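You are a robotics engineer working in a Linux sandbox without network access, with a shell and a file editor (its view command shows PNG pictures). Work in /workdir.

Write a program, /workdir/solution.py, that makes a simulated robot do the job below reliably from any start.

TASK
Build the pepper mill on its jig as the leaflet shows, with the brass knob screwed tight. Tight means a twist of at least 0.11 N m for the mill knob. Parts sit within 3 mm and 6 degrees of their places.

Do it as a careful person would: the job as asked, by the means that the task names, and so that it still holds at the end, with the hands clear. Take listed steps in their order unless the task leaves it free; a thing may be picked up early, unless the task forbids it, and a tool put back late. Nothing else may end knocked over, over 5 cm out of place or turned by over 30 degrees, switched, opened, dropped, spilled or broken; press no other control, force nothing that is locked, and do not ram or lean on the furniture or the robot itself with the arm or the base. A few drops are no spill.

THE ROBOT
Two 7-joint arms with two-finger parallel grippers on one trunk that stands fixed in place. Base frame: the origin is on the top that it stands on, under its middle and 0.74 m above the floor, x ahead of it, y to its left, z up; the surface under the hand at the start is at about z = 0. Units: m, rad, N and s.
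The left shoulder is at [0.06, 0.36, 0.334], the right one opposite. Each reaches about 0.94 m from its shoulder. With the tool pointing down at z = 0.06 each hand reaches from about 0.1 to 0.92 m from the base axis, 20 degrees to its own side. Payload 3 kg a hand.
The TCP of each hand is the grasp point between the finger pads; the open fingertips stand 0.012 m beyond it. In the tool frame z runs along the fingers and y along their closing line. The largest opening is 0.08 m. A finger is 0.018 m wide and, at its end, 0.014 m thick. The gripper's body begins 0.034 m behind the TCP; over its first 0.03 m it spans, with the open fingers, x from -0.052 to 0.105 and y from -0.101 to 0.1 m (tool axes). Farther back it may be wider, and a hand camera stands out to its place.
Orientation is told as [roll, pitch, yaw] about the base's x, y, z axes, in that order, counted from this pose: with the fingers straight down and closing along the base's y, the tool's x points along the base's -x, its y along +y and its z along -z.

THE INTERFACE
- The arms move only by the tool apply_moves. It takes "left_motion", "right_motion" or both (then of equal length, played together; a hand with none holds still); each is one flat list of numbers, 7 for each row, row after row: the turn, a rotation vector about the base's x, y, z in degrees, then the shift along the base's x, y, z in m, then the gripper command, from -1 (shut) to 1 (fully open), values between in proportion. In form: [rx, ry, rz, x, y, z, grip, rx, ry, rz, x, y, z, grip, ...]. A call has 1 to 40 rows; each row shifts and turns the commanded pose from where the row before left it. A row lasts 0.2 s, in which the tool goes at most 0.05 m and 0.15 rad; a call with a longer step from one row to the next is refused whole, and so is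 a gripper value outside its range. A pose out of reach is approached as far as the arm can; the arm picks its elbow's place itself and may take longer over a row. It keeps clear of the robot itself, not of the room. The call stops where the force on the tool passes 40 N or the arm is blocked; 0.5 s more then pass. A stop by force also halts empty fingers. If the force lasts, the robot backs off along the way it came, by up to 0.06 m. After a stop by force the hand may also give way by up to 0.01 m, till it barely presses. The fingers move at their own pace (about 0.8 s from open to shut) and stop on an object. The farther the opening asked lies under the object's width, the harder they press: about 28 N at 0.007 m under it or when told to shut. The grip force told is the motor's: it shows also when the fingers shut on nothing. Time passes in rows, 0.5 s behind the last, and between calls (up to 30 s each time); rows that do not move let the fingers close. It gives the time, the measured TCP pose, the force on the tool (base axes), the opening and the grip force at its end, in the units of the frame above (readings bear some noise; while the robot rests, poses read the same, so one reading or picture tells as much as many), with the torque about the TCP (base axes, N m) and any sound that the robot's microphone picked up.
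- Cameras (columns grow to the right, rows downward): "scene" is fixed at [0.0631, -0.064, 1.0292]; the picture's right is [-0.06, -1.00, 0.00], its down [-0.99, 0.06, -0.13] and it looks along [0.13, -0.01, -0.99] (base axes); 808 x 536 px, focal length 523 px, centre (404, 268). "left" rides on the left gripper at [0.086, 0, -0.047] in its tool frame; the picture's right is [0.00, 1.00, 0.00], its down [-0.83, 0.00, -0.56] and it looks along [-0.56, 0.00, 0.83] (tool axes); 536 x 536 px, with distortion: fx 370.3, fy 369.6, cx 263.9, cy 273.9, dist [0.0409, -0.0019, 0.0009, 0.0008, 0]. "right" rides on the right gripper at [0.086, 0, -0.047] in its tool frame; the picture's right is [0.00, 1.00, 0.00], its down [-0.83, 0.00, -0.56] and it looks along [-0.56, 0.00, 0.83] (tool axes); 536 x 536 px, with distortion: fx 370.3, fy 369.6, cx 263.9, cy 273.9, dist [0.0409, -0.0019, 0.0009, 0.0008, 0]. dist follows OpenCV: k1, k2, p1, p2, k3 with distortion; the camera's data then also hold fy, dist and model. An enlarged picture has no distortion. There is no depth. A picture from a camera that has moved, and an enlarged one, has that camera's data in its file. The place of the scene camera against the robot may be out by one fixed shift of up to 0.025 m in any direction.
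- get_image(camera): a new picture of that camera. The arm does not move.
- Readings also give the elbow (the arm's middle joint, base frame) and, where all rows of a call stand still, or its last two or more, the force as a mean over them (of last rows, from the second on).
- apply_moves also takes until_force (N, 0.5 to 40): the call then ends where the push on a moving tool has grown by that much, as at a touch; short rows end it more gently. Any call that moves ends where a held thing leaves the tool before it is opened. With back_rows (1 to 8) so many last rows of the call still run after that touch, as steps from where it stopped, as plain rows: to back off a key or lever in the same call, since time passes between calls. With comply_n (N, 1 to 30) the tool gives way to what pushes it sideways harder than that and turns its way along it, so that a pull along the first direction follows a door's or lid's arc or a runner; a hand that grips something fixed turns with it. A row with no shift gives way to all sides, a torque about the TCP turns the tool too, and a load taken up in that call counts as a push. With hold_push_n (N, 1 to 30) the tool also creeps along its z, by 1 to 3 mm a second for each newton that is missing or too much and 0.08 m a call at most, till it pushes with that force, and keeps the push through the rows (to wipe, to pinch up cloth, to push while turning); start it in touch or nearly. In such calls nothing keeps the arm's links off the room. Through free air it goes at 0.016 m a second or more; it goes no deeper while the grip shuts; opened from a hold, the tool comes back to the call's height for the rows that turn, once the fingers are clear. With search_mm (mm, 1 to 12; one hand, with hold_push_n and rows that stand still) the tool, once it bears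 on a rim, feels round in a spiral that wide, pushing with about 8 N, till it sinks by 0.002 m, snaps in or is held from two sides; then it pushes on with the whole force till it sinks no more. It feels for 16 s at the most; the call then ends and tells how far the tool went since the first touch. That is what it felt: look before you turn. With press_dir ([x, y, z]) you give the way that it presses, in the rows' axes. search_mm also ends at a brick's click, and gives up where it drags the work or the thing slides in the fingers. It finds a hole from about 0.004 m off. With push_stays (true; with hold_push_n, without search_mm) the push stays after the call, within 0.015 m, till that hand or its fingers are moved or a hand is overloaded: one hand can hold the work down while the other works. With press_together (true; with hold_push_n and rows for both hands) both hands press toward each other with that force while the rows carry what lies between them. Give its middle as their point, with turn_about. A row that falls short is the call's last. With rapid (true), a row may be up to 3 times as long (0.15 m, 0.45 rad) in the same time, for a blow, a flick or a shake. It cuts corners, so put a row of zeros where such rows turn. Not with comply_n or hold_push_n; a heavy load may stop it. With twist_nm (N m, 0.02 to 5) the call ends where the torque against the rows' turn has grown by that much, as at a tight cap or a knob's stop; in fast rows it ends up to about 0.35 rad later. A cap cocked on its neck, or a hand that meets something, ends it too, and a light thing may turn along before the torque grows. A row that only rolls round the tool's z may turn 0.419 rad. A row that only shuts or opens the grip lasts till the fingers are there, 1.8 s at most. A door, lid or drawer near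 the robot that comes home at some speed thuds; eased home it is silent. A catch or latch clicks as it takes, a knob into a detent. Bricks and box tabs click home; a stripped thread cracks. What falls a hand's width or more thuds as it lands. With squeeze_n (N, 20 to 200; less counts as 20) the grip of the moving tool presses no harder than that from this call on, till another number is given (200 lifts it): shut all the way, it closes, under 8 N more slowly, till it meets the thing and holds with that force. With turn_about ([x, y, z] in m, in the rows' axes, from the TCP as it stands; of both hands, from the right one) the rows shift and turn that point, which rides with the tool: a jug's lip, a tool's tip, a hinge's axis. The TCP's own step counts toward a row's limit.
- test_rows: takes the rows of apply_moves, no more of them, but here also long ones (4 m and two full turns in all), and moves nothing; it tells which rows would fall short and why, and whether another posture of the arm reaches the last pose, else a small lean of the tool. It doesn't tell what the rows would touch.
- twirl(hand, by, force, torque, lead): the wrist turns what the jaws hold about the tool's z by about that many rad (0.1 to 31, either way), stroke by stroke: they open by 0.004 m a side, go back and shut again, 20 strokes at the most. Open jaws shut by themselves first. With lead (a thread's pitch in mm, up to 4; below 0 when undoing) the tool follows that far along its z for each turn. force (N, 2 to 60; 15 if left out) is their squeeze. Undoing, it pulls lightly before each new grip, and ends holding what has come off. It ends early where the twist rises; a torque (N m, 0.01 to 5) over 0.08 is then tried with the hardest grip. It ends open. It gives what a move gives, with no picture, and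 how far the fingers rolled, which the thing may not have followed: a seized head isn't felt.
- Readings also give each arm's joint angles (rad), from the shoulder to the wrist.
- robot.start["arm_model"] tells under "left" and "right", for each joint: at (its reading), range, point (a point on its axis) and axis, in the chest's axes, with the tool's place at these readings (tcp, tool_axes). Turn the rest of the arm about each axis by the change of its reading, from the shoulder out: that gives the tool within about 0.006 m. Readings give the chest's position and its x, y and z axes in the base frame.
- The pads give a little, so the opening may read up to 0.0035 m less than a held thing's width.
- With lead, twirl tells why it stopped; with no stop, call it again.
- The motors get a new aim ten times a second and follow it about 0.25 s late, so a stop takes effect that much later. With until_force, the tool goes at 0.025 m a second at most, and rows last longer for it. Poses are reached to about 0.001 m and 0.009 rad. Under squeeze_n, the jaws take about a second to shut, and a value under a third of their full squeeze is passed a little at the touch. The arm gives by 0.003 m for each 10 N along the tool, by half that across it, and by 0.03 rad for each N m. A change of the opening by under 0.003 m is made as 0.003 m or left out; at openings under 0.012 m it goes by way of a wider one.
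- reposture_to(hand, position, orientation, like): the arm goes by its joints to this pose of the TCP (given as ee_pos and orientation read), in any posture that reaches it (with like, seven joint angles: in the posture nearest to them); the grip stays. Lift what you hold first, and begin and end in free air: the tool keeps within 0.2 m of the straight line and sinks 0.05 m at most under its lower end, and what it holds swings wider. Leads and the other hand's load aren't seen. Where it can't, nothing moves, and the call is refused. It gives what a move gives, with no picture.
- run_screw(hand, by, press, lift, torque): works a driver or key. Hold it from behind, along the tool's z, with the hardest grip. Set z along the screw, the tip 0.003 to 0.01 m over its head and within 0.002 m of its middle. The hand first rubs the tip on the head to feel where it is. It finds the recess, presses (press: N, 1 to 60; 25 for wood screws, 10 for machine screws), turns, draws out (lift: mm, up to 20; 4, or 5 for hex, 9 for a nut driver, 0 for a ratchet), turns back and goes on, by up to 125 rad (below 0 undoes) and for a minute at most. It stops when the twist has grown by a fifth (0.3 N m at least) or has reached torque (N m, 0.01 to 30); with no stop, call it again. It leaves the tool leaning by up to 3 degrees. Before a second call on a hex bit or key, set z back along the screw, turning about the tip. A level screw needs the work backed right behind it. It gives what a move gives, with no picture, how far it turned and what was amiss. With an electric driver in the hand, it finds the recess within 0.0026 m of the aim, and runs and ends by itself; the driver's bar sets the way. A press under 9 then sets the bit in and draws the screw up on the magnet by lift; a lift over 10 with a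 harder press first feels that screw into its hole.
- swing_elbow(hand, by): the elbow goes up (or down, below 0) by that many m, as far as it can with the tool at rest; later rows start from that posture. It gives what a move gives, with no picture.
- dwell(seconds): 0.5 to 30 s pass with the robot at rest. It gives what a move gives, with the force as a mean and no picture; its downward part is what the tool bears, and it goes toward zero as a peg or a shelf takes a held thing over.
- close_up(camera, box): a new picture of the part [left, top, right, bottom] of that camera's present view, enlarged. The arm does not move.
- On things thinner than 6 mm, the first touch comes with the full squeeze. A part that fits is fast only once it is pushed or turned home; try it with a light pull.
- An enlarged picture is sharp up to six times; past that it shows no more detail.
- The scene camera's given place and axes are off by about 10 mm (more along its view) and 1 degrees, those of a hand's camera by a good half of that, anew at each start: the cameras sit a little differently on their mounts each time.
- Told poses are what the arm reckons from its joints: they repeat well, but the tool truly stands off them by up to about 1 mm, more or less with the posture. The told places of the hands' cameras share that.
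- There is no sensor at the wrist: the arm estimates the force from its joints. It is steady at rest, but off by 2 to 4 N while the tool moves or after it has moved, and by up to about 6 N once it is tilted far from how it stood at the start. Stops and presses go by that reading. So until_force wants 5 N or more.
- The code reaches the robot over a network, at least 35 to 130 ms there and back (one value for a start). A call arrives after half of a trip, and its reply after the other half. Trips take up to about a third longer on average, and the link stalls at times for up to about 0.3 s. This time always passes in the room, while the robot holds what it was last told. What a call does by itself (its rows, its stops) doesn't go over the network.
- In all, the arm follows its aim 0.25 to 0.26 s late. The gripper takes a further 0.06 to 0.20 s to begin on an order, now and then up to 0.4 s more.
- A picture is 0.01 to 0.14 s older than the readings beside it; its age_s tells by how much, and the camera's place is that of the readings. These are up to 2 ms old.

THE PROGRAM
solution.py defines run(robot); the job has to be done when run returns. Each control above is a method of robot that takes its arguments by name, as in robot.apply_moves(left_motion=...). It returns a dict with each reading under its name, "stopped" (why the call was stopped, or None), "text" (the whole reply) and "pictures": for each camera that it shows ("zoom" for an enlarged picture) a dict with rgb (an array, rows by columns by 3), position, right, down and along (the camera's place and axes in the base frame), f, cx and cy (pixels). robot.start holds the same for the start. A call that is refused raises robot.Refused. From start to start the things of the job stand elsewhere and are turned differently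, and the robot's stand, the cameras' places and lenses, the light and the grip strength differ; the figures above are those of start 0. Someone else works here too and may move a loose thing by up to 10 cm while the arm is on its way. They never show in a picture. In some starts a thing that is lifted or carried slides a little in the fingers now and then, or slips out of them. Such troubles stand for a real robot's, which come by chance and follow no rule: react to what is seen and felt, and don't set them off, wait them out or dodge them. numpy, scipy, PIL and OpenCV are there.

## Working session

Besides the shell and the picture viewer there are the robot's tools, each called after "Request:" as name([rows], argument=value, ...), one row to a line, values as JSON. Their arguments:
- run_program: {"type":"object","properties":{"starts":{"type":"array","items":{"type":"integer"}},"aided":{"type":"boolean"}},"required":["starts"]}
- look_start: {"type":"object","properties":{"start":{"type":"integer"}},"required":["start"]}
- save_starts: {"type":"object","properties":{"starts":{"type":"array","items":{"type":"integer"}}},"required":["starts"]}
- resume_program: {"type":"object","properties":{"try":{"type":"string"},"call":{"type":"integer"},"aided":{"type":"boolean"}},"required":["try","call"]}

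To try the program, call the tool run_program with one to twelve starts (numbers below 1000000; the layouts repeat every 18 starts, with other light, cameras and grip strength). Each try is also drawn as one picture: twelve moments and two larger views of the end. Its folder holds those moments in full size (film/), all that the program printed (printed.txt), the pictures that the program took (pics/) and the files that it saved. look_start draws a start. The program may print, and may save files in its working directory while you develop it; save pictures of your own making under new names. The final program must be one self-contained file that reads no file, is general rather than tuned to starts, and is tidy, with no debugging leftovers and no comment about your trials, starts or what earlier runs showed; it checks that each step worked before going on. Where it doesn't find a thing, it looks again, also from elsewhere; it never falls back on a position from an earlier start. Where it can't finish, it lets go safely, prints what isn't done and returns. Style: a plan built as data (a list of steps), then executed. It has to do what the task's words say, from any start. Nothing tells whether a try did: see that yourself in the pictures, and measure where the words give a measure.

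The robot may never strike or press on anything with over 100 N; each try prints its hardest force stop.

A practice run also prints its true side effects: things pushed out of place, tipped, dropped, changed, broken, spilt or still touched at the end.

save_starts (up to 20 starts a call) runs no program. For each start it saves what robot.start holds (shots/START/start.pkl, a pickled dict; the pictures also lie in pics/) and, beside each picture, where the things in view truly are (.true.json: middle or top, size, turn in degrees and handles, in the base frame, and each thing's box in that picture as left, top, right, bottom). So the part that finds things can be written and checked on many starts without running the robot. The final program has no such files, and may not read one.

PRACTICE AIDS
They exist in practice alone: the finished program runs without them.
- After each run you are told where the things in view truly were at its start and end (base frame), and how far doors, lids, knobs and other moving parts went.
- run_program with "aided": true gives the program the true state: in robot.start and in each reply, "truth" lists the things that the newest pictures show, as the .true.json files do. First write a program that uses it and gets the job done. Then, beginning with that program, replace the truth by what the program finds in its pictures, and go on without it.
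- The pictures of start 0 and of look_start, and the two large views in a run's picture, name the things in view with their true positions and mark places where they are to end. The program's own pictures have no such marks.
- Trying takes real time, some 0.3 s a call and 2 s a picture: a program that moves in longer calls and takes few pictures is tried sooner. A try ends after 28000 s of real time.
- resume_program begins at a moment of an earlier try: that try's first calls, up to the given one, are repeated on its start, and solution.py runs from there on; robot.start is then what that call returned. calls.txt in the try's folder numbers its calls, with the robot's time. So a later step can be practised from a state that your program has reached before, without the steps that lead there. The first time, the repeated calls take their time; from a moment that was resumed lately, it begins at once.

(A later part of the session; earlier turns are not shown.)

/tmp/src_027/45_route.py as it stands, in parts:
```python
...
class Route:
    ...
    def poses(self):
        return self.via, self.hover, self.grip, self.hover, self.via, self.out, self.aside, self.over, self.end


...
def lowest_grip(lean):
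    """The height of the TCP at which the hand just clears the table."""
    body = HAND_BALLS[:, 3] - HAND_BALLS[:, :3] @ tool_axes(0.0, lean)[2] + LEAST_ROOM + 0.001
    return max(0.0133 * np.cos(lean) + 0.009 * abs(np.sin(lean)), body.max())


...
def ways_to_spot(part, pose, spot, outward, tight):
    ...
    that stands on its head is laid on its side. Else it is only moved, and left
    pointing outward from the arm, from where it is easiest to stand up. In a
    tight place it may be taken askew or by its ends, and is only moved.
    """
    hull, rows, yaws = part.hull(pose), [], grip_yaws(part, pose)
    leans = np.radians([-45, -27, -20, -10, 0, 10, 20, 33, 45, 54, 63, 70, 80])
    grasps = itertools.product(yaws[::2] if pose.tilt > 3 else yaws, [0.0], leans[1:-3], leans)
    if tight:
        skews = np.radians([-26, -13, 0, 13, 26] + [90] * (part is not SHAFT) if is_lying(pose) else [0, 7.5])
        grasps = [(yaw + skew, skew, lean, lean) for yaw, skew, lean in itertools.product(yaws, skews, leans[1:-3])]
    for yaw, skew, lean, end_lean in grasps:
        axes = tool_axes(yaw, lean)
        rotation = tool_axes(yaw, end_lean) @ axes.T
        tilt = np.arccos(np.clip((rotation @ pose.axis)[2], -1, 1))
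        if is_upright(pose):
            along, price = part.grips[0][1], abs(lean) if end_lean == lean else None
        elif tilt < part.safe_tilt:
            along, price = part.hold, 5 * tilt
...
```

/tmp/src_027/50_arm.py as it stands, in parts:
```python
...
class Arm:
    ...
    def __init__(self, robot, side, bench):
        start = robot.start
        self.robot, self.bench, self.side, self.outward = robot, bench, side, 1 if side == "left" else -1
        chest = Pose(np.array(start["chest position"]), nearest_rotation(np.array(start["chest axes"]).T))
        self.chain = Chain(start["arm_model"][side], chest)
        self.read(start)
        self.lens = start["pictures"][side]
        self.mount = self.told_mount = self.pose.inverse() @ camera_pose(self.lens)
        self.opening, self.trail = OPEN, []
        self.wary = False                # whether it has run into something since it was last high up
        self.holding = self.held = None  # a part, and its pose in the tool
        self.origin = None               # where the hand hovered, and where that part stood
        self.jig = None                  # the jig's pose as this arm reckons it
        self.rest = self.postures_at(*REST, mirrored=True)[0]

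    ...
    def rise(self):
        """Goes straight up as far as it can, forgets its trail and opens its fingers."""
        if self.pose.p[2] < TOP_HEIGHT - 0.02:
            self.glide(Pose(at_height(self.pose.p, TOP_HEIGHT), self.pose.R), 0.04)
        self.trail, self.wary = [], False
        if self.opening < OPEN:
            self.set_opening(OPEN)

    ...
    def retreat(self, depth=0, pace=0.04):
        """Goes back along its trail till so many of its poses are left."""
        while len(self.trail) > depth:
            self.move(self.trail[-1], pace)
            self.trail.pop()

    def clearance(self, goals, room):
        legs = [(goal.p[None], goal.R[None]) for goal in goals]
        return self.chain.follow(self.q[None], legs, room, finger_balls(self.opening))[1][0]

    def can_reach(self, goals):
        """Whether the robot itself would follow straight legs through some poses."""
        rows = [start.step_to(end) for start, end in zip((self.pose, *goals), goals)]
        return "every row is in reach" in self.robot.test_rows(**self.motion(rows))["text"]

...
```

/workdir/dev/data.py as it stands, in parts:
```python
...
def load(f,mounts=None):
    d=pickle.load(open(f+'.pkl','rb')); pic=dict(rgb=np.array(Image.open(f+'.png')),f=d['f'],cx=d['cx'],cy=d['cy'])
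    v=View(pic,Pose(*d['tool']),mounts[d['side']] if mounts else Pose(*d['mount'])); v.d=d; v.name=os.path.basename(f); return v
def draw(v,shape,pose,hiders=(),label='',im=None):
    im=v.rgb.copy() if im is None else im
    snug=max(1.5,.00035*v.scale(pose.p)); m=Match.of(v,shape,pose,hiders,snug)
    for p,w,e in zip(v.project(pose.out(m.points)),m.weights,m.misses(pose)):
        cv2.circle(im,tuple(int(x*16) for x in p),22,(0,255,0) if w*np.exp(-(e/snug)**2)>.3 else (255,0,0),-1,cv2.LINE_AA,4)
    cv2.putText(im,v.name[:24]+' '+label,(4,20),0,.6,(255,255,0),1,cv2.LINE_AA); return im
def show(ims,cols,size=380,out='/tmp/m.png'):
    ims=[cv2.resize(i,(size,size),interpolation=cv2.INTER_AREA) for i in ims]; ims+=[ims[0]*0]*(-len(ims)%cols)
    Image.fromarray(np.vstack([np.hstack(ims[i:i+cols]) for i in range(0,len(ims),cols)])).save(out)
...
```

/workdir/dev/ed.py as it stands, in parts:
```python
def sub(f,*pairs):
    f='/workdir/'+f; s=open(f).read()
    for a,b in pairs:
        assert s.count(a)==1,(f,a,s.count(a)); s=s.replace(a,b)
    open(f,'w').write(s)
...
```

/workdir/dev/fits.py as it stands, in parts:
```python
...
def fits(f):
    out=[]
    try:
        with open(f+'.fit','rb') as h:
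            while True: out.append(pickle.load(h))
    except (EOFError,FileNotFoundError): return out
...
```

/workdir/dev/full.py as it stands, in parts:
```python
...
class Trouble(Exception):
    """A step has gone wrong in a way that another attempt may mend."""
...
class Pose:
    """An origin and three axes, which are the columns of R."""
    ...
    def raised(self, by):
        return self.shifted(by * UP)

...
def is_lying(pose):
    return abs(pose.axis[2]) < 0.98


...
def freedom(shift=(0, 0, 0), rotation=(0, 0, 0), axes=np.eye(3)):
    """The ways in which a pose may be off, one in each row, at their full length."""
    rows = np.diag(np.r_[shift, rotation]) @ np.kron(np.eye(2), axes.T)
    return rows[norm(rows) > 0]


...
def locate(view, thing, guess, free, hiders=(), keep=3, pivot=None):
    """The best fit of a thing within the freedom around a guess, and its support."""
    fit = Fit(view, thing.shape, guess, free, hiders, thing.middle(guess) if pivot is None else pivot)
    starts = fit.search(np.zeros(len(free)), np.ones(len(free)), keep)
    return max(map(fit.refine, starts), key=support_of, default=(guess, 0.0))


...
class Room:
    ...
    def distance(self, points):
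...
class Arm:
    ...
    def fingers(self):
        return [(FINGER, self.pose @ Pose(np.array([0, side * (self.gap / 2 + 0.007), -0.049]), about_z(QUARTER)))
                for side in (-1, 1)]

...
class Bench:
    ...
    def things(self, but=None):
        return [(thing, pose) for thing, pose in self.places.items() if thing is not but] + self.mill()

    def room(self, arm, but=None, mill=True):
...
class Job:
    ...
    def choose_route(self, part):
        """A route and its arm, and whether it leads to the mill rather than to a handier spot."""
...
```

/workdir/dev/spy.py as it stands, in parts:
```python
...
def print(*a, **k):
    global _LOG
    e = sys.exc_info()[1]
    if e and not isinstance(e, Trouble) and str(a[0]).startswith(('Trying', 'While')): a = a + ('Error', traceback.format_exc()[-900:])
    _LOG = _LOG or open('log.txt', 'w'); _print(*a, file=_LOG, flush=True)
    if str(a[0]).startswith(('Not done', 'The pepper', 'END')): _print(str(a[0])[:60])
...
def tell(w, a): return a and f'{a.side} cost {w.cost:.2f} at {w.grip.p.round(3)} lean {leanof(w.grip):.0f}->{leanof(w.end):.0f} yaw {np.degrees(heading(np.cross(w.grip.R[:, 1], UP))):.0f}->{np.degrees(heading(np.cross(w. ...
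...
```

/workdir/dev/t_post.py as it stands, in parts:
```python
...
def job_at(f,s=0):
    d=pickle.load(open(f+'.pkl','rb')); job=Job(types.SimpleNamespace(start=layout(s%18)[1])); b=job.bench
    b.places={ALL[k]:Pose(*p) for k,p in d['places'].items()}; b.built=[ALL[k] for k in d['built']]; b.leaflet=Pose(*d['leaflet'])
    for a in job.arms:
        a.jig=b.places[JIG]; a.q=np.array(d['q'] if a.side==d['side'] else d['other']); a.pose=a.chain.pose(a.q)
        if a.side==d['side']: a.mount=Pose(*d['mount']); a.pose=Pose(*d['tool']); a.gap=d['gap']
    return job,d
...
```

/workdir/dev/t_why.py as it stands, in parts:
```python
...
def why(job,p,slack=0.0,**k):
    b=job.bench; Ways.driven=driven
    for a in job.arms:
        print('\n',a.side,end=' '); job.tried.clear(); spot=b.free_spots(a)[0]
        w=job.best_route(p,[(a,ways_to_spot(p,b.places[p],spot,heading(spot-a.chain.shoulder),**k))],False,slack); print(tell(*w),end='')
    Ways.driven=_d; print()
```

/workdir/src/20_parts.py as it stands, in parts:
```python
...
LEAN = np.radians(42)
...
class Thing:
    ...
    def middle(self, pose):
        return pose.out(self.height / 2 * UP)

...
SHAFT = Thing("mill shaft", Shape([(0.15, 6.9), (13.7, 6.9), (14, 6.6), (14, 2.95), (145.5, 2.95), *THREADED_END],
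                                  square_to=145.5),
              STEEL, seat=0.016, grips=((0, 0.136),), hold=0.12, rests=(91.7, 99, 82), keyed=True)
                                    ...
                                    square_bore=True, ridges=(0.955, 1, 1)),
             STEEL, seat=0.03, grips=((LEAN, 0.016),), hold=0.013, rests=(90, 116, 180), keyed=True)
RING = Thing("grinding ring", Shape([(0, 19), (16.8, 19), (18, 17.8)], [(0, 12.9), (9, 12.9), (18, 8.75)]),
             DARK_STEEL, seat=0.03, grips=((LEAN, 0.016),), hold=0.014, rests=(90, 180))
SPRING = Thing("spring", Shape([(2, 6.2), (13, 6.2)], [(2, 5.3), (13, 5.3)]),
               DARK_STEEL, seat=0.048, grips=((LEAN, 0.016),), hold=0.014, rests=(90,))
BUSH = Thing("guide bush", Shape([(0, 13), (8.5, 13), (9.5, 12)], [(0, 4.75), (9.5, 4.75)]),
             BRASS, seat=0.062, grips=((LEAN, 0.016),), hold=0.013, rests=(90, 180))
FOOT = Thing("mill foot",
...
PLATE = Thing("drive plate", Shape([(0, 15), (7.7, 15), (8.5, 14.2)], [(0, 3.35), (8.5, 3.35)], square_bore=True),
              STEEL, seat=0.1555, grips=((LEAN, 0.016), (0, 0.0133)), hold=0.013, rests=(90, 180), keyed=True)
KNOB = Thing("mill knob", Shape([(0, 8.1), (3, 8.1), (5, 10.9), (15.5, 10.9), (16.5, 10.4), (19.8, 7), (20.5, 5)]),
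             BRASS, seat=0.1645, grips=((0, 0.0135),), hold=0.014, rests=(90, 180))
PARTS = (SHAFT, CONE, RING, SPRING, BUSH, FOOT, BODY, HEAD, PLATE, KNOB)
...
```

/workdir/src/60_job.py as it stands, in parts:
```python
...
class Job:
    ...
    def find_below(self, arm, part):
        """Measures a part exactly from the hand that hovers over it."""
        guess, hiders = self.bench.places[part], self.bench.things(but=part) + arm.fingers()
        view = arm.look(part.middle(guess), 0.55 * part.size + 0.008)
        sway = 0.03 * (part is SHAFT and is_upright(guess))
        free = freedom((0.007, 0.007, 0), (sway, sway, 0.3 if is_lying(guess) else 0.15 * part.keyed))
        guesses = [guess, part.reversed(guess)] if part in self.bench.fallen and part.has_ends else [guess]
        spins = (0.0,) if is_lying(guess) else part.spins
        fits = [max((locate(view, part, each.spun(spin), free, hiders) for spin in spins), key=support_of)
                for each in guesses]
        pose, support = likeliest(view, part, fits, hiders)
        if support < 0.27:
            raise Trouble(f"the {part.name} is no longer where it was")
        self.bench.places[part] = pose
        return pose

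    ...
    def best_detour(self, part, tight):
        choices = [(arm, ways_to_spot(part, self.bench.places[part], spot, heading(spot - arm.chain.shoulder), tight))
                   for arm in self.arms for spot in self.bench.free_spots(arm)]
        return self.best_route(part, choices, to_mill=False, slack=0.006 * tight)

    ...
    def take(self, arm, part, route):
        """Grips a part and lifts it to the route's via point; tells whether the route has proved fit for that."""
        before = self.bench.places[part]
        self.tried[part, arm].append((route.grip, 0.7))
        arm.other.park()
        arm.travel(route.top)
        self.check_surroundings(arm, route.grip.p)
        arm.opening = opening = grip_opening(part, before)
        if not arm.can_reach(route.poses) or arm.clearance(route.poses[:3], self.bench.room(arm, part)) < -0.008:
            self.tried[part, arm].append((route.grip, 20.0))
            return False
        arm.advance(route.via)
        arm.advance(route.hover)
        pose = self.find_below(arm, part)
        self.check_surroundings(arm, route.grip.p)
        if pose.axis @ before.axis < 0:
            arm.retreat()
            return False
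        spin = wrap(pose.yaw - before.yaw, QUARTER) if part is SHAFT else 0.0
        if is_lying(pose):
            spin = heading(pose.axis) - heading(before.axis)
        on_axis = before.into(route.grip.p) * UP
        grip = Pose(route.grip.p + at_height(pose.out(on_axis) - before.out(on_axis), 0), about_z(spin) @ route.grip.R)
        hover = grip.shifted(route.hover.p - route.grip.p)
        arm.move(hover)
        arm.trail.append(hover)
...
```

```bash
cd /workdir; grep -c INJECT solution.py; grep -B8 -A8 "passed its limit" runs/027_start142/log.txt | cut -c1-230; echo; grep -B8 -A5 "passed its limit" runs/027_start143/log.txt | cut -c1-230; grep -E "^ *(38[5-9]|39[0-1])\b" runs/027_start142/calls.txt | cut -c1-260;  grep -E "^ *(74[4-9])\b" runs/027_start143/calls.txt | cut -c1-260
```

```text
0
  v0373_scan blob [ 0.083 -0.122] 54c -> spring 0.31 err [-450.2 -484.5   -0.8] tilt 90/0 2s
  v0374_scan blob [0.055 0.481] 34c -> spring 0.21 err [-473.1  104.6   -0.8] tilt 90/0 2s
  v0375_scan blob [0.423 0.255] 31c -> spring 0.82 err [ -84.8 -107.5   -0.8] tilt 90/0 2s
  v0376_scan blob [0.341 0.112] 31c -> spring 0.52 err [-164.6 -257.6   -0.8] tilt 90/0 2s
  v0377_scan blob [ 0.078 -0.138] 67 -> mill head 1.71 err [1.9 0.7 0.3] tilt 0/0 0s
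  v0378_scan blob [ 0.434 -0.379] 29 -> mill knob 1.58 err [ 1.1 -1.4  0.3] tilt 0/0 0s
  route True left cost 0.25 at [0.52  0.361 0.016] lean 42->42 yaw -120->-90 end [ 0.34  -0.08   0.086]
  v0386_find_below spring sup 0.73 d [-0.5 -1.4  0. ] err [ 0.1 -0.4 -0.5] tilt 0/0
   [388] STOP stopped in row 18 (left hand): the force on the tool passed its limit at 40 N (the readings are from after the stop) [0.0, -0.3, 0.2] [0.5188, 0.3599, 0.0154]
  v0393_find_in_hand spring sup 0.80 d [-0.  -0.2 -1. ] err [ 0.2 -0.6 -1.6] tilt 1/0
  v0394_find_entry mill shaft sup 0.67 d [ 0.   0.2 -0. ] err [0.  0.3 0.3] tilt 0/0 dyaw -0
  v0394_find_entry mill shaft sup 0.67 d [ 0.   0.2 -0. ] err [0.  0.2 0.3] tilt 0/0 dyaw 0
  v0405_inspect spring sup 0.63 d [-0.2  0.7  0. ] err [-0.2  0.7 -0.5] tilt 0/0
  v0407_inspect spring sup 0.64 d [-0.7  0.1  0. ] err [-0.7  0.1 -0.5] tilt 0/0
  inspect spring [-0.1  0.2 -0.8]
== fit the guide bush t=794 call 408
  route True right cost 0.58 at [0.253 0.045 0.016] lean 42->42 yaw -150->150 end [ 0.341 -0.08   0.086]

  v0731_scan blob [ 0.153 -0.082] 52c -> mill knob 0.24 err [-111.6  206.2    0.3] tilt 0/0 2s
  v0732_scan blob [0.396 0.155] 39c -> mill knob 0.22 err [126.8 436.9   0.3] tilt 0/0 2s
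  v0733_scan blob [ 0.273 -0.189] 63 -> mill foot 1.56 err [0.7 0.  0. ] tilt 0/0 0s
  v0734_scan blob [ 0.22  -0.327] 41 -> grinding ring 1.84 err [ 0.8 -0.9  0. ] tilt 0/0 2s
  v0735_scan blob [ 0.271 -0.295] 29 -> mill knob 1.52 err [-0.  -0.2  0.3] tilt 0/0 0s
  route True right cost 1.72 at [ 0.222 -0.326  0.016] lean 42->42 yaw -15->-15 end [ 0.29  -0.03   0.086]
  v0745_find_below grinding ring sup 0.94 d [ 0.1 -0.3  0. ] err [ 0.9 -1.2  0. ] tilt 0/0
  v0745_find_below grinding ring sup 0.39 d [ 0.1 -0.3  0. ] err [ 0.9 -1.2  0. ] tilt 180/0
   [747] STOP stopped in row 18 (right hand): the force on the tool passed its limit at 40 N (the readings are from after the stop) [-0.2, 2.0, 1.6] [0.222, -0.3263, 0.0151]
   INJECT grinding ring [ 0.264 -0.336  0.207] take
   [751] HEARD thud
Trying to fit the grinding ring: injected.
  survey t=1424
   [761] TRUTH grinding ring [0.282, -0.273, 0.018] tilt 145 yaw 14.0
385 747.5 s apply_moves
386 747.6 s close_up
387 749.1 s apply_moves
388 753.3 s apply_moves
389 754.5 s apply_moves
390 758.1 s apply_moves
391 759.9 s apply_moves
744 1403.5 s apply_moves
745 1403.6 s close_up
746 1405.2 s apply_moves
747 1409.5 s apply_moves
748 1410.9 s apply_moves
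749 1414.5 s apply_moves
```

```bash
cd /workdir && for f in runs/02[1-7]*/log.txt; do awk -v f=$(basename $(dirname $f)) '/route /{r=$0} /find_below/{a=1; p=$2" "$3; next} a&&/STOP/&&!/left the tool/{print f, p, $0, substr(r,index(r,"at [")+3,34)} {a=0}' $f; done | sed 's/stopped in //; s/the force on the tool//; s/(the readings are from after the stop)//' | cut -c1-200; cat runs/02[1-7]*/log.txt | grep -c "route "
```

```text
021_start53 grinding cone    [116] STOP row 10 (left hand): touch [0.8, 2.4, 1.3] [0.4204, 0.4308, 0.0154] [0.102 0.242 0.016] lean 54->54 ya
021_start53 guide bush    [246] STOP row 10 (left hand): touch [0.6, 1.1, 0.0] [0.5, 0.3499, 0.0171] [ 0.429 -0.015  0.016] lean 0->0 y
021_start54 grinding ring    [153] STOP row 10 (right hand): touch [1.5, -1.4, 2.4] [0.4808, -0.5405, 0.0169] [ 0.474 -0.093  0.016] lean 10->10
021_start56 grinding ring    [152] STOP row 18 (right hand): touch [0.4, -0.8, 0.0] [0.2894, -0.3314, 0.0153] [ 0.289 -0.332  0.016] lean 42->42
021_start56 drive plate    [433] STOP row 10 (left hand): touch [-2.0, 0.4, 2.4] [0.4203, 0.3306, 0.0165] [0.593 0.176 0.016] lean -27->-27 
021_start56 mill knob    [536] STOP row 10 (right hand): touch [0.4, -1.5, 1.3] [0.3797, -0.5494, 0.0157] [ 0.384 -0.272  0.016] lean -27->5
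021_start58 mill knob    [411] STOP row 10 (right hand): touch [1.2, 1.5, -0.5] [0.4202, -0.3315, 0.0169] [ 0.286 -0.379  0.016] lean 45->45
021_start60 grinding cone    [118] STOP row 10 (right hand): touch [0.7, -0.9, 0.5] [0.4193, -0.4495, 0.0167] [ 0.397 -0.041  0.016] lean 10->10
021_start60 grinding ring    [189] STOP row 10 (left hand): touch [-1.5, 1.0, -0.5] [0.5206, 0.3304, 0.0166] [ 0.06  -0.189  0.016] lean 45->45
021_start64 drive plate    [403] STOP row 10 (left hand): touch [1.4, -1.3, -1.9] [0.3198, 0.2601, 0.0155] [0.458 0.296 0.016] lean -27->54 y
021_start64 mill knob    [510] STOP row 10 (right hand): touch [0.0, 1.0, 1.3] [0.3999, -0.4995, 0.0183] [ 0.157 -0.467  0.016] lean 54->54
021_start66 drive plate    [372] STOP row 18 (right hand): touch [0.1, -0.8, 0.7] [0.1621, 0.1583, 0.0122] [0.161 0.159 0.013] lean 0->0 yaw 
021_start68 mill head    [341] STOP row 7 (left hand): touch [-0.5, -1.3, -1.5] [0.3998, 0.2301, 0.0366] [ 0.354 -0.135  0.029] lean -10->2
021_start68 mill head    [369] STOP row 10 (left hand): touch [-0.2, -1.4, -1.5] [0.4791, 0.5092, 0.0265] [0.405 0.222 0.029] lean 20->-10 y
021_start68 mill knob    [457] STOP row 10 (left hand): touch [0.5, -0.4, -2.7] [0.3805, 0.5294, 0.0167] [ 0.122 -0.115  0.016] lean 33->33
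021_start70 mill shaft    [173] STOP row 10 (left hand): touch [0.0, 0.3, -1.0] [0.3797, 0.3803, 0.1215] [0.549 0.405 0.015] lean -10->80 y
022_start100 mill knob    [405] STOP row 10 (right hand): touch [2.7, -0.2, 2.4] [0.4002, -0.4992, 0.0173] [ 0.157 -0.468  0.016] lean 54->54
022_start102 spring sup    [184] STOP row 10 (left hand): touch [-1.6, -0.6, 1.6] [0.3808, 0.5306, 0.0167] [0.557 0.327 0.016] lean -27->-27 
022_start103 grinding cone    [114] STOP row 10 (right hand): touch [2.7, -1.5, 1.5] [0.3595, -0.1411, 0.0164] [0.444 0.065 0.016] lean 0->0 yaw 
022_start104 mill head    [346] STOP row 7 (left hand): touch [-0.1, -1.4, 1.1] [0.4012, 0.2295, 0.0372] [ 0.354 -0.135  0.029] lean -10->2
022_start104 mill knob    [431] STOP row 10 (left hand): touch [0.7, -1.1, 2.1] [0.381, 0.5296, 0.0166] [ 0.122 -0.113  0.016] lean 33->33
022_start105 grinding cone    [107] STOP row 18 (left hand): touch [-1.3, -0.3, 1.7] [0.2961, 0.2803, 0.0155] [0.295 0.281 0.016] lean 42->42 ya
022_start106 spring sup    [173] STOP row 10 (left hand): touch [-0.4, -0.8, 1.5] [0.5201, 0.3583, 0.017] [ 0.25  -0.067  0.016] lean 0->0 y
022_start107 grinding cone    [110] STOP row 18 (left hand): touch [2.7, 0.3, -2.0] [0.1038, 0.2428, 0.0161] [0.105 0.243 0.016] lean 54->54 ya
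022_start107 mill head    [439] STOP row 10 (right hand): touch [1.1, -1.5, 1.4] [0.4598, -0.3515, 0.0285] [ 0.392 -0.468  0.027] lean 54->-2
022_start110 drive plate    [357] STOP row 10 (left hand): touch [0.8, -2.4, -0.6] [0.4204, 0.3304, 0.0169] [0.651 0.177 0.016] lean 54->54 ya
023_start113 grinding cone    [181] STOP row 10 (left hand): touch [1.0, 0.3, 0.9] [0.5191, 0.4399, 0.0167] [ 0.345 -0.033  0.028] lean 10->10
023_start116 grinding cone    [154] STOP row 10 (right hand): touch [-2.4, 1.2, -0.7] [0.5212, -0.4201, 0.0175] [0.343 0.062 0.028] lean 20->20 ya
023_start117 mill shaft    [171] STOP row 10 (left hand): touch [1.2, 1.1, 1.6] [0.2802, 0.2002, 0.121] [0.449 0.328 0.016] lean -20->70 y
023_start118 mill body    [544] STOP row 10 (right hand): touch [1.2, -0.2, -1.0] [0.2595, -0.0011, 0.0282] [ 0.462 -0.054  0.026] lean 10->10
023_start118 mill knob    [780] STOP row 10 (right hand): touch [2.3, 0.5, -0.1] [0.4203, -0.4609, 0.0187] [ 0.156 -0.465  0.016] lean 45->45
023_start120 drive plate    [575] STOP row 18 (right hand): touch [0.1, -2.4, 0.3] [0.162, 0.1582, 0.0121] [0.162 0.159 0.013] lean 0->0 yaw 
023_start121 mill body    [441] STOP row 2 (left hand):  passed its limit at 52 N  [4.5, -0.8, 3.5] [0.3816, 0.3649, 0.0276] [0.381 0.364 0.026] lean -27->-27 
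023_start123 mill head    [735] STOP row 10 (left hand): touch [-0.5, -0.1, 1.5] [0.4999, 0.4601, 0.0208] [0.483 0.049 0.021] lean 10->10 ya
025_start125 grinding cone    [117] STOP row 10 (left hand): touch [0.5, -0.5, 2.7] [0.42, 0.4288, 0.0176] [0.104 0.243 0.016] lean 54->54 ya
025_start126 grinding ring    [185] STOP row 10 (left hand): touch [0.2, -0.3, 1.4] [0.52, 0.3405, 0.0206] [ 0.47  -0.04   0.016] lean 0->0 y
025_start127 grinding cone    [117] STOP row 10 (right hand): touch [0.8, 0.9, -0.2] [0.4797, -0.3404, 0.018] [0.174 0.242 0.016] lean -20->-20 
025_start132 grinding cone    [122] STOP row 10 (left hand): touch [1.1, 0.4, 0.6] [0.4795, 0.4289, 0.0181] [ 0.398 -0.039  0.016] lean 0->0 y
025_start132 grinding ring    [195] STOP row 10 (left hand): touch [-1.6, -0.3, -0.7] [0.5196, 0.3299, 0.0168] [ 0.059 -0.19   0.016] lean 45->45
025_start136 mill knob    [342] STOP row 18 (right hand): touch [-0.4, -1.8, 1.1] [0.1592, -0.4695, 0.0156] [ 0.158 -0.467  0.016] lean 54->54
027_start137 mill head    [435] STOP row 10 (right hand): touch [-2.3, -2.3, 0.0] [0.4202, -0.3006, 0.0285] [ 0.421 -0.485  0.019] lean -27->6
027_start137 mill head    [466] STOP row 10 (right hand): touch [-1.3, -1.4, -0.3] [0.5201, -0.4413, 0.0282] [ 0.393 -0.311  0.027] lean 54->-2
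027_start138 mill knob    [601] STOP row 10 (right hand): touch [-1.6, 2.6, -0.1] [0.4193, -0.2891, 0.0184] [0.387 0.254 0.015] lean -10->54 y
027_start139 mill knob    [458] STOP row 10 (left hand): touch [-4.4, -0.2, 1.0] [0.3599, 0.5793, 0.0164] [0.381 0.16  0.028] lean -27->-27 
027_start139 mill knob    [498] STOP row 10 (left hand): touch [-2.8, 0.9, -5.4] [0.2201, 0.5798, 0.0157] [0.358 0.579 0.016] lean -27->54 y
027_start140 mill foot    [255] STOP row 10 (right hand): touch [4.9, -3.4, 2.0] [0.3403, -0.1099, 0.0475] [0.19  0.077 0.026] lean -10->80 y
027_start140 mill head    [421] STOP row 10 (right hand): touch [1.4, -1.9, 1.1] [0.4408, -0.3894, 0.0279] [ 0.319 -0.257  0.027] lean -27->5
027_start142 grinding ring    [285] STOP row 10 (left hand): touch [-0.4, -0.9, 0.4] [0.2803, 0.2598, 0.0168] [0.526 0.368 0.019] lean -27->54 y
027_start142 spring sup    [356] STOP row 10 (left hand): touch [-0.3, -1.3, 2.4] [0.5204, 0.3595, 0.0159] [ 0.252 -0.068  0.016] lean 0->0 y
027_start142 spring sup    [388] STOP row 18 (left hand):  passed its limit at 40 N  [0.0, -0.3, 0.2] [0.5188, 0.3599, 0.0154] [0.52  0.361 0.016] lean 42->42 ya
027_start143 mill shaft    [228] STOP row 10 (right hand): touch [-2.6, 0.6, 1.4] [0.3998, -0.21, 0.1219] [ 0.418 -0.51   0.016] lean -20->7
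027_start143 grinding cone    [573] STOP row 10 (right hand): touch [-0.9, 1.0, 1.4] [0.4009, -0.2104, 0.0163] [ 0.522 -0.412  0.016] lean 20->20
027_start143 grinding cone    [612] STOP row 10 (right hand): touch [-1.5, 1.0, 2.7] [0.4206, -0.45, 0.0163] [ 0.401 -0.211  0.016] lean 20->20
027_start143 grinding cone    [650] STOP row 10 (right hand): touch [-1.2, -0.8, 1.4] [0.5198, -0.3904, 0.019] [ 0.425 -0.45   0.016] lean 54->-2
027_start143 grinding ring    [747] STOP row 18 (right hand):  passed its limit at 40 N  [-0.2, 2.0, 1.6] [0.222, -0.3263, 0.0151] [ 0.222 -0.326  0.016] lean 42->42
027_start144 grinding ring    [332] STOP row 10 (right hand): touch [-0.1, 0.4, 0.5] [0.4807, -0.541, 0.019] [ 0.473 -0.091  0.016] lean 10->10
027_start144 mill body    [562] STOP row 9 (left hand): touch [-1.9, 1.6, 1.9] [0.4203, 0.3801, 0.0335] [ 0.488 -0.085  0.036] lean -27->6
027_start145 grinding cone    [264] STOP row 10 (right hand): touch [0.9, -0.6, 0.3] [0.4799, -0.3393, 0.0166] [0.174 0.244 0.016] lean -10->-10 
027_start146 grinding ring    [214] STOP row 10 (left hand): touch [2.5, 1.7, 2.0] [0.2802, 0.2304, 0.0175] [0.53  0.315 0.019] lean -27->54 y
027_start147 mill foot    [386] STOP row 10 (left hand): touch [-0.3, 0.0, -2.4] [0.3601, 0.4313, 0.0545] [ 0.269 -0.244  0.033] lean 10->80
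027_start147 mill body    [561] STOP row 10 (left hand): touch [-2.1, 1.3, -0.5] [0.2802, 0.2502, 0.0293] [0.42  0.379 0.037] lean -27->63 y
027_start148 mill knob    [478] STOP row 10 (right hand): touch [1.8, 1.5, -0.1] [0.4207, -0.3303, 0.018] [ 0.286 -0.378  0.016] lean 45->45
799
```

```bash
cd /workdir/dev && tail -25 ../runs/027_start142/log.txt | cut -c1-140 | head -12; grep -A12 "TRUTH grinding ring \[0.282" ../runs/027_start143/log.txt | cut -c1-140;  grep -m3 "find_below grinding ring sup 0.[012]" ../runs/027_start143/log.txt | cut -c1-140; ls ../runs/027_start143 | grep "v07[6-9].*png" | head -30
```

```text
  v0677_scan blob [0.056 0.481] 35c -> None 1s
  v0678_scan blob [ 0.442 -0.113] 38c -> mill knob 1.53 err [ 1.6  0.8 -0.1] tilt 90/89 1s
Trying to fit the mill knob: neither hand can get at the mill knob.
  survey t=1264
  v0681_scan blob [0.055 0.481] 36c -> None 1s
  v0682_scan blob [ 0.442 -0.113] 38c -> mill knob 1.54 err [ 1.6  0.8 -0.1] tilt 90/89 1s
Trying to fit the mill knob: neither hand can get at the mill knob.
  survey t=1264
  v0685_scan blob [0.055 0.481] 35c -> None 1s
  v0686_scan blob [ 0.442 -0.113] 38c -> mill knob 1.53 err [ 1.6  0.8 -0.1] tilt 90/89 1s
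Trying to fit the mill knob: neither hand can get at the mill knob.
  survey t=1264
   [761] TRUTH grinding ring [0.282, -0.273, 0.018] tilt 145 yaw 14.0
  v0763_scan blob [0.39  0.122] 77 -> mill body 1.74 err [0.4 0.2 0. ] tilt 0/0 0s
  v0764_scan blob [ 0.15  -0.111] 80 -> mill head 1.65 err [0.6 0.5 0.3] tilt 0/0 0s
  v0765_scan blob [0.299 0.117] 33 -> drive plate 1.44 err [ 0.4 -0.   0.3] tilt 0/0 dyaw -1 2s
  v0766_scan blob [ 0.432 -0.017] 34 -> guide bush 1.59 err [ 0.5  1.2 -0.3] tilt 0/0 0s
  v0767_scan blob [0.129 0.147] 17 -> spring 1.46 err [ 0.3  0.5 -0.5] tilt 0/0 0s
  v0768_scan blob [0.539 0.434] 11 -> None 0s
  v0769_scan blob [ 0.276 -0.162] 34c -> mill foot 0.22 err [ 2.2 39.3  0. ] tilt 0/0 2s
  v0770_scan blob [ 0.157 -0.082] 51c -> None 2s
  v0771_scan blob [0.395 0.155] 43c -> None 2s
  v0772_scan blob [ 0.272 -0.189] 63 -> mill foot 1.55 err [0.5 0.  0. ] tilt 0/0 0s
  v0773_scan blob [ 0.278 -0.282] 63 -> mill knob 1.29 err [-0.  -0.2  0.3] tilt 0/0 2s
  v0774_scan blob [ 0.284 -0.272] 41 -> grinding ring 1.18 err [ 1.8  2.3 -9. ] tilt 180/145 2s
  v0782_find_below grinding ring sup 0.20 d [ 1.8 -1.1  0. ] err [ 3.6  1.2 -9. ] tilt 180/145
  v0782_find_below grinding ring sup 0.20 d [-1.9 -4.7  0. ] err [-0.  -2.4 -9. ] tilt 0/145
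  v0811_find_below grinding ring sup 0.19 d [-0.1 -0.4  0. ] err [ 2.1  2.2 -9. ] tilt 180/145
v0761_look_over_table.png
v0762_look_over_table.png
v0763_scan.png
v0764_scan.png
v0765_scan.png
v0766_scan.png
v0767_scan.png
v0768_scan.png
v0769_scan.png
v0770_scan.png
v0771_scan.png
v0772_scan.png
v0773_scan.png
v0774_scan.png
v0782_find_below.png
v0790_look_over_table.png
v0791_look_over_table.png
v0792_scan.png
v0793_scan.png
v0794_scan.png
v0795_scan.png
v0796_scan.png
v0797_scan.png
v0798_scan.png
v0799_scan.png
```

```bash
cd /workdir && cat > /tmp/e.py <<'EOF'
import sys; sys.path.insert(0,'dev')
from ed import *
sub('src/20_parts.py',
('''STEEL, seat=0.03, grips=((LEAN, 0.016),), hold=0.013, rests=(90, 116''','''STEEL, seat=0.03, grips=((LEAN, 0.017),), hold=0.013, rests=(90, 116'''),
('''DARK_STEEL, seat=0.03, grips=((LEAN, 0.016),)''','''DARK_STEEL, seat=0.03, grips=((LEAN, 0.0175),)'''),
('''seat=0.048, grips=((LEAN, 0.016),)''','''seat=0.048, grips=((LEAN, 0.017),)'''),
('''seat=0.062, grips=((LEAN, 0.016),)''','''seat=0.062, grips=((LEAN, 0.0167),)'''),
('''grips=((LEAN, 0.016), (0, 0.0133))''','''grips=((LEAN, 0.0167), (0, 0.014))'''),
('''grips=((0, 0.0135),)''','''grips=((0, 0.0145),)'''))
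sub('src/45_route.py',
('''0.0133 * np.cos(lean)''','''0.014 * np.cos(lean)'''),
('''        skews = np.radians([-26, -13, 0, 13, 26] + [90] * (part is not SHAFT) if is_lying(pose) else [0, 7.5])
''','''        skews = np.radians((0, 7.5) if not is_lying(pose) else range(-26, 27, 13) if part is SHAFT else range(-75, 91, 15))
'''))
EOF
python3 /tmp/e.py; dev/build.sh; cd dev; cat > t_x.py <<'EOF'
from t_post import *
from t_why import why
from fits import fits
run,n,part='027_start142',678,KNOB
f=glob.glob(f'/workdir/runs/{run}/v{n:04d}_*.pkl')[0][:-4]; job,d=job_at(f,int(run[9:])); v=load(f); b=job.bench
_,p,R,s,*_=max(fits(f),key=lambda x:x[3]); b.places[part]=Pose(p,R); print(b.leaflet.p,b.leaflet.yaw,b.room(job.arms[0],part).distance(p))
t0=time.time()
try: w,a,m=job.choose_route(part); print(m,tell(w,a),w.grip.p,time.time()-t0)
except Trouble as e: print(e); why(job,part,.006,tight=True)
ims=[v.rgb]
for n in (782,811):
    f=glob.glob(f'/workdir/runs/027_start143/v{n:04d}_*.pkl')[0][:-4]; job,d=job_at(f,143); v=load(f); b=job.bench; a=[a for a in job.arms if a.side==d['side']][0]
    g=b.places[RING]; hid=b.things(but=RING)+a.fingers(); t0=time.time()
    for keep in (3,8):
        pose,s=locate(v,RING,g.raised(.008),freedom((.008,.008,.008),(.7,.7,0)),hid,keep=keep); print(s,RING.middle(pose),np.degrees(pose.tilt),time.time()-t0)
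    ims.append(draw(v,RING.shape,pose,hid))
    b.places[RING]=pose
    try: w,a,m=job.choose_route(RING); print(m,tell(w,a),w.grip.p,time.time()-t0)
    except Trouble as e: print(e)
show(ims,3,380)
EOF
python3 t_x.py
```

```text
[ 0.456 -0.082  0.   ] 0.19698979591836732 0.01695970765963222
neither hand can get at the mill knob

 left    994:0 max -0.0086 lost 0;None
 right    1155:0 max 0.0026 lost 0;None
0.7698260796097334 [ 0.283 -0.273  0.018] 145.20396380038608 1.820145845413208
0.7698260796097334 [ 0.283 -0.273  0.018] 145.20396380038608 5.584897994995117
False left cost 3.85 lean 10->-27 yaw -124 end [0.5  0.35 0.02] [ 0.283 -0.273  0.018] 11.528002738952637
0.7560724964181271 [ 0.283 -0.273  0.018] 145.18013426840471 1.830695390701294
0.7562306905381717 [ 0.283 -0.273  0.018] 145.18271189005807 5.702267646789551
False right cost 5.34 lean 10->54 yaw 56 end [ 0.32 -0.49  0.02] [ 0.283 -0.273  0.018] 11.323727369308472
```

View /tmp/m.png

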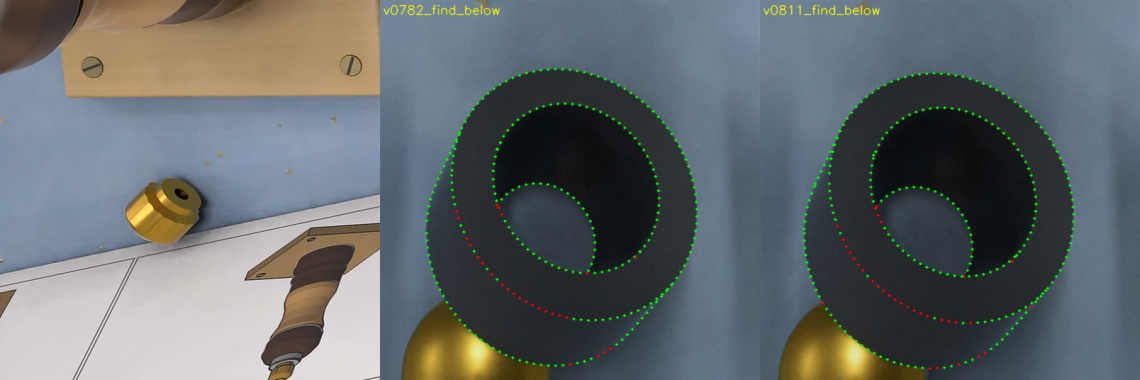

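```bash
cd /workdir && cat > /tmp/e.py <<'EOF'
import sys; sys.path.insert(0,'dev')
from ed import *
sub('src/45_route.py',
('''        skews = np.radians((0, 7.5) if not is_lying(pose) else range(-26, 27, 13) if part is SHAFT else range(-75, 91, 15))
''','''        skews = range(-26, 27, 13) if part is SHAFT else range(-75, 91, 15)
        skews = np.radians(skews if is_lying(pose) else (0, 7.5))
'''))
sub('src/60_job.py',
('''slack=0.006 * tight''','''slack=0.008 * tight'''),
('''        if support < 0.27:
            raise Trouble(f"the {part.name} is no longer where it was")
''','''        least = 0.27
        if support < least and part in self.bench.fallen:
            least, leaning = 0.45, freedom((0.008, 0.008, 0.008), (0.7, 0.7, 0))
            pose, support = max((locate(view, part, each.raised(0.008), leaning, hiders) for each in guesses),
                                key=support_of)
        if support < least:
            raise Trouble(f"the {part.name} is no longer where it was")
'''),
('''        """Measures a part exactly from the hand that hovers over it."""''','''        """Measures a part exactly from the hand that hovers over it; a fallen one may be reversed, or lean."""'''),
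('''        if not arm.can_reach(route.poses) or arm.clearance(route.poses[:3], self.bench.room(arm, part)) < -0.008:
            self.tried[part, arm].append((route.grip, 20.0))
            return False
''','''        clearance = arm.clearance(route.poses[:3], self.bench.room(arm, part))
        if clearance < -0.008 or not arm.can_reach(route.poses):
            self.tried[part, arm].append((route.grip, 20.0))
            return False
        arm.wary = clearance < 0
'''),
('''        if pose.axis @ before.axis < 0:
            arm.retreat()
''','''        if pose.axis @ before.axis < 0.93:
            arm.retreat()
            arm.rise()
'''))
sub('src/50_arm.py',
('''# whether it has run into something since it was last high up''','''# whether it is in a tight place, or has run into something'''))
EOF
python3 /tmp/e.py; dev/build.sh; cd dev; python3 t_x.py | head -4; grep -B14 "Trying to fit the mill shaft: the mill shaft is no longer" ../runs/027_start143/log.txt | cut -c1-140 | tail -12; grep -A6 "Trying to fit the mill shaft: the mill shaft is no longer" ../runs/027_start143/log.txt | cut -c1-140; grep -B3 -A12 "cone is no longer" ../runs/027_start145/log.txt | cut -c1-140 | grep cone;  grep -B3 -A12 "body is no longer" ../runs/027_start147/log.txt | cut -c1-140 | grep body
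```

```text
[ 0.456 -0.082  0.   ] 0.19698979591836732 0.01695970765963222
False right cost 13.61 lean -10->-10 yaw 13 end [ 0.42  -0.44   0.015] [ 0.446 -0.107  0.015] 4.177757740020752
0.7698260796097334 [ 0.283 -0.273  0.018] 145.20396380038608 1.6414718627929688
0.7698260796097334 [ 0.283 -0.273  0.018] 145.20396380038608 5.093149423599243
  v0381_scan blob [0.566 0.488] 10 -> None 0s
  v0382_scan blob [0.403 0.151] 32c -> None 2s
  v0383_scan blob [0.08  0.441] 23c -> None 2s
  v0384_find_shaft_in_holder shaft's rod sup 0.11 d [-0.1  2.6 -0. ] 
  v0388_find_shaft_in_holder shaft's rod sup 0.04 d [-1.6 -5.  -0.1] 
  v0389_scan blob [0.645 0.347] 11 -> None 0s
  v0390_scan blob [ 0.161 -0.079] 43c -> None 2s
  v0391_find_shaft_in_holder shaft's rod sup 0.05 d [-1.2 -4.5 -0.1] 
  v0394_find_shaft_in_holder shaft's rod sup 0.04 d [-1.6  0.6 -0.1] 
  v0395_scan blob [ 0.491 -0.374] 42 -> mill shaft 1.14 err [ 13.  -21.2   0.3] tilt 0/0 dyaw -5 2s
  route True left cost 0.13 at [ 0.413 -0.239  0.136] lean 0->0 yaw -2->0 end [ 0.29  -0.029  0.152]
Trying to fit the mill shaft: the mill shaft is no longer where it was.
Trying to fit the mill shaft: the mill shaft is no longer where it was.
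  survey t=536
  v0295_find_shaft_in_holder shaft's rod sup 0.13 d [-1.  -3.7 -0. ] 
  v0296_scan blob [0.391 0.122] 76 -> mill body 1.73 err [0.4 0.5 0. ] tilt 0/0 0s
  v0297_scan blob [ 0.151 -0.111] 81 -> mill head 1.65 err [0.7 0.7 0.3] tilt 0/0 0s
  v0298_scan blob [0.3   0.117] 33 -> drive plate 1.44 err [0.4 0.2 0.3] tilt 0/0 dyaw -0 4s
  v0299_scan blob [ 0.432 -0.016] 32 -> guide bush 1.58 err [ 0.5  1.4 -0.3] tilt 0/0 1s
--
Trying to fit the mill shaft: the mill shaft is no longer where it was.
  survey t=622
  v0355_find_shaft_in_holder shaft's rod sup 0.10 d [-1.5 -5.2 -0.1] 
  v0356_scan blob [0.391 0.121] 76 -> mill body 1.72 err [0.6 0.4 0. ] tilt 0/0 0s
  v0357_scan blob [ 0.151 -0.111] 81 -> mill head 1.65 err [1.  0.8 0.3] tilt 0/0 0s
  v0358_scan blob [0.299 0.118] 34 -> drive plate 1.47 err [0.7 0.2 0.3] tilt 0/0 dyaw -0 4s
  v0359_scan blob [ 0.432 -0.017] 34 -> guide bush 1.59 err [ 0.8  1.4 -0.3] tilt 0/0 1s
--
Trying to fit the mill shaft: the mill shaft is no longer where it was.
  survey t=706
  v0411_find_shaft_in_holder shaft's rod sup 0.12 d [-5.2 -3.5 -0.1] 
  v0412_scan blob [0.391 0.122] 77 -> mill body 1.76 err [0.6 0.4 0. ] tilt 0/0 0s
  v0413_scan blob [ 0.151 -0.111] 81 -> mill head 1.65 err [1.1 0.8 0.3] tilt 0/0 0s
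  v0414_scan blob [0.3   0.117] 33 -> drive plate 1.44 err [0.7 0.2 0.3] tilt 0/0 dyaw -4 4s
  v0415_scan blob [ 0.432 -0.016] 34 -> guide bush 1.58 err [ 0.8  1.4 -0.3] tilt 0/0 1s
== fit the grinding cone t=436 call 218
Trying to fit the grinding cone: the grinding cone is no longer where it was.
  v0240_scan blob [0.174 0.244] 26 -> grinding cone 1.43 err [-0.2  1.4  0. ] tilt 0/0 dyaw 1 5s
  v0502_find_below mill body sup 0.14 d [-1.7  2.   0. ] err [-31.7  48.8  -0.5] tilt 90/90
  v0502_find_below mill body sup 0.08 d [-2.1  3.4  0. ] err [-32.1  50.2  -0.5] tilt 90/90
Trying to fit the mill body: the mill body is no longer where it was.
  v0512_scan blob [0.437 0.372] 76 -> mill body 1.71 err [ 0.4 -0.  -0.5] tilt 90/90 2s
  v0523_find_below mill body sup 0.61 d [-0.9  0.7  0. ] err [-0.5  0.7 -0.5] tilt 90/90
  v0523_find_below mill body sup 0.34 d [-0.8  0.7  0. ] err [-0.4  0.7 -0.5] tilt 90/90
   INJECT mill body [0.427 0.372 0.228] take
Trying to fit the mill body: injected.
```

```bash
cd /workdir/dev; grep -E "mill shaft|route" ../runs/027_start143/log.txt | awk '/v02[3-9]|v0[34]|route|Trying/' | sed -n '4,40p' | cut -c1-140 | grep -v "shaft 0\.[0-8]" | head -36; grep -A5 "== fit the grinding cone" ../runs/027_start145/log.txt | cut -c1-150; ls ../runs/027_start145/*find_below.png | head -6
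```

```text
  route False right cost 8.39 at [ 0.513 -0.406  0.016] lean 20->20 yaw -22->-27 end [ 0.38  -0.49   0.016]
  route False right cost 0.36 at [ 0.418 -0.51   0.016] lean -20->70 yaw 153->93 end [ 0.4  -0.21  0.12]
  v0279_scan blob [ 0.489 -0.372] 46 -> mill shaft 1.13 err [ 12.1 -19.8   0.3] tilt 0/0 dyaw -4 2s
  route True left cost 0.12 at [ 0.412 -0.238  0.136] lean 0->0 yaw -91->-90 end [ 0.29  -0.029  0.152]
Trying to fit the mill shaft: the mill shaft is no longer where it was.
  v0337_scan blob [ 0.489 -0.372] 46 -> mill shaft 1.16 err [ 11.6 -18.8   0.3] tilt 0/0 dyaw -5 2s
  route True left cost 0.12 at [ 0.412 -0.237  0.136] lean 0->0 yaw 178->-180 end [ 0.29  -0.029  0.152]
Trying to fit the mill shaft: the mill shaft is no longer where it was.
  v0395_scan blob [ 0.491 -0.374] 42 -> mill shaft 1.14 err [ 13.  -21.2   0.3] tilt 0/0 dyaw -5 2s
  route True left cost 0.13 at [ 0.413 -0.239  0.136] lean 0->0 yaw -2->0 end [ 0.29  -0.029  0.152]
Trying to fit the mill shaft: the mill shaft is no longer where it was.
  v0451_scan blob [ 0.403 -0.223] 21 -> mill shaft 1.27 err [0.3 0.5 0.3] tilt 0/0 dyaw 5 2s
  route True left cost 0.06 at [ 0.4   -0.217  0.136] lean 0->0 yaw 8->0 end [ 0.29  -0.029  0.152]
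  v0457_find_below mill shaft sup 0.60 d [-0.6  0.1  0. ] err [-0.3  0.6  0.4] tilt 0/0 dyaw 0
  v0457_find_below mill shaft sup 0.48 d [-0.2  0.4  0. ] err [0.1 1.  0.4] tilt 0/0 dyaw 11
  v0457_find_below mill shaft sup 0.60 d [-0.5  0.   0. ] err [-0.3  0.5  0.3] tilt 0/0 dyaw -2
  v0464_find_in_hand mill shaft sup 0.81 d [-0.1  0.9  0.1] err [-0.3  1.1 -0.3] tilt 1/0 dyaw 1
  v0464_find_in_hand mill shaft sup 0.81 d [-0.2  0.9  0.5] err [-0.5  1.1  0.1] tilt 1/0 dyaw 1
  v0464_find_in_hand mill shaft sup 0.81 d [ 0.3  1.  -0.5] err [ 0.1  1.1 -0.8] tilt 1/0 dyaw 1
  v0464_find_in_hand mill shaft sup 0.82 d [ 1.4  1.  -2.1] err [ 1.1  1.2 -2.4] tilt 1/0 dyaw 0
  v0474_inspect mill shaft sup 0.66 d [ 0.3 -0.3  0. ] err [0.2 0.3 0.3] tilt 0/0 dyaw 2
  v0476_inspect mill shaft sup 0.78 d [1.  0.1 0. ] err [0.8 0.7 0.3] tilt 0/0 dyaw 2
  route False left cost 2.75 at [0.104 0.243 0.016] lean 54->54 yaw -60->-60 end [0.42  0.43  0.016]
  route False right cost 10.00 at [0.117 0.196 0.015] lean -10->-10 yaw 80->56 end [ 0.52  -0.41   0.015]
  route False right cost 8.35 at [ 0.522 -0.412  0.016] lean 20->20 yaw 26->29 end [ 0.4   -0.21   0.016]
  route False right cost 8.38 at [ 0.401 -0.211  0.016] lean 20->20 yaw 31->22 end [ 0.42  -0.45   0.016]
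  route False right cost 4.46 at [ 0.425 -0.45   0.016] lean 54->-27 yaw 29->59 end [ 0.52  -0.39   0.018]
  route True right cost 0.10 at [ 0.516 -0.395  0.016] lean 42->42 yaw -60->-58 end [ 0.29  -0.03   0.086]
  route True right cost 0.08 at [ 0.266 -0.405  0.016] lean 42->42 yaw -15->-15 end [ 0.29  -0.03   0.086]
  route True right cost 1.72 at [ 0.222 -0.326  0.016] lean 42->42 yaw -15->-15 end [ 0.29  -0.03   0.086]
  route False right cost 3.88 at [ 0.284 -0.271  0.016] lean 54->-27 yaw -90->-120 end [ 0.42  -0.45   0.021]
  route False right cost 4.58 at [ 0.284 -0.27   0.016] lean 54->-27 yaw -90->-120 end [ 0.42  -0.45   0.021]
  route False right cost 5.28 at [ 0.284 -0.27   0.016] lean 54->-27 yaw -90->-120 end [ 0.42  -0.45   0.021]
== fit the grinding cone t=436 call 218
  route False right cost 1.06 at [0.174 0.244 0.016] lean -20->-20 yaw 105->105 end [ 0.48  -0.339  0.016]
Trying to fit the grinding cone: the grinding cone is no longer where it was.
  survey t=470
  v0237_scan blob [ 0.163 -0.036] 90 -> mill foot 1.57 err [3. 3. 0.] tilt 0/0 0s
  v0238_scan blob [0.189 0.187] 71 -> mill body 1.71 err [0.4 2.4 0. ] tilt 0/0 0s
../runs/027_start145/v0076_find_below.png
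../runs/027_start145/v0110_find_below.png
../runs/027_start145/v0152_find_below.png
../runs/027_start145/v0195_find_below.png
../runs/027_start145/v0227_find_below.png
../runs/027_start145/v0254_find_below.png
```

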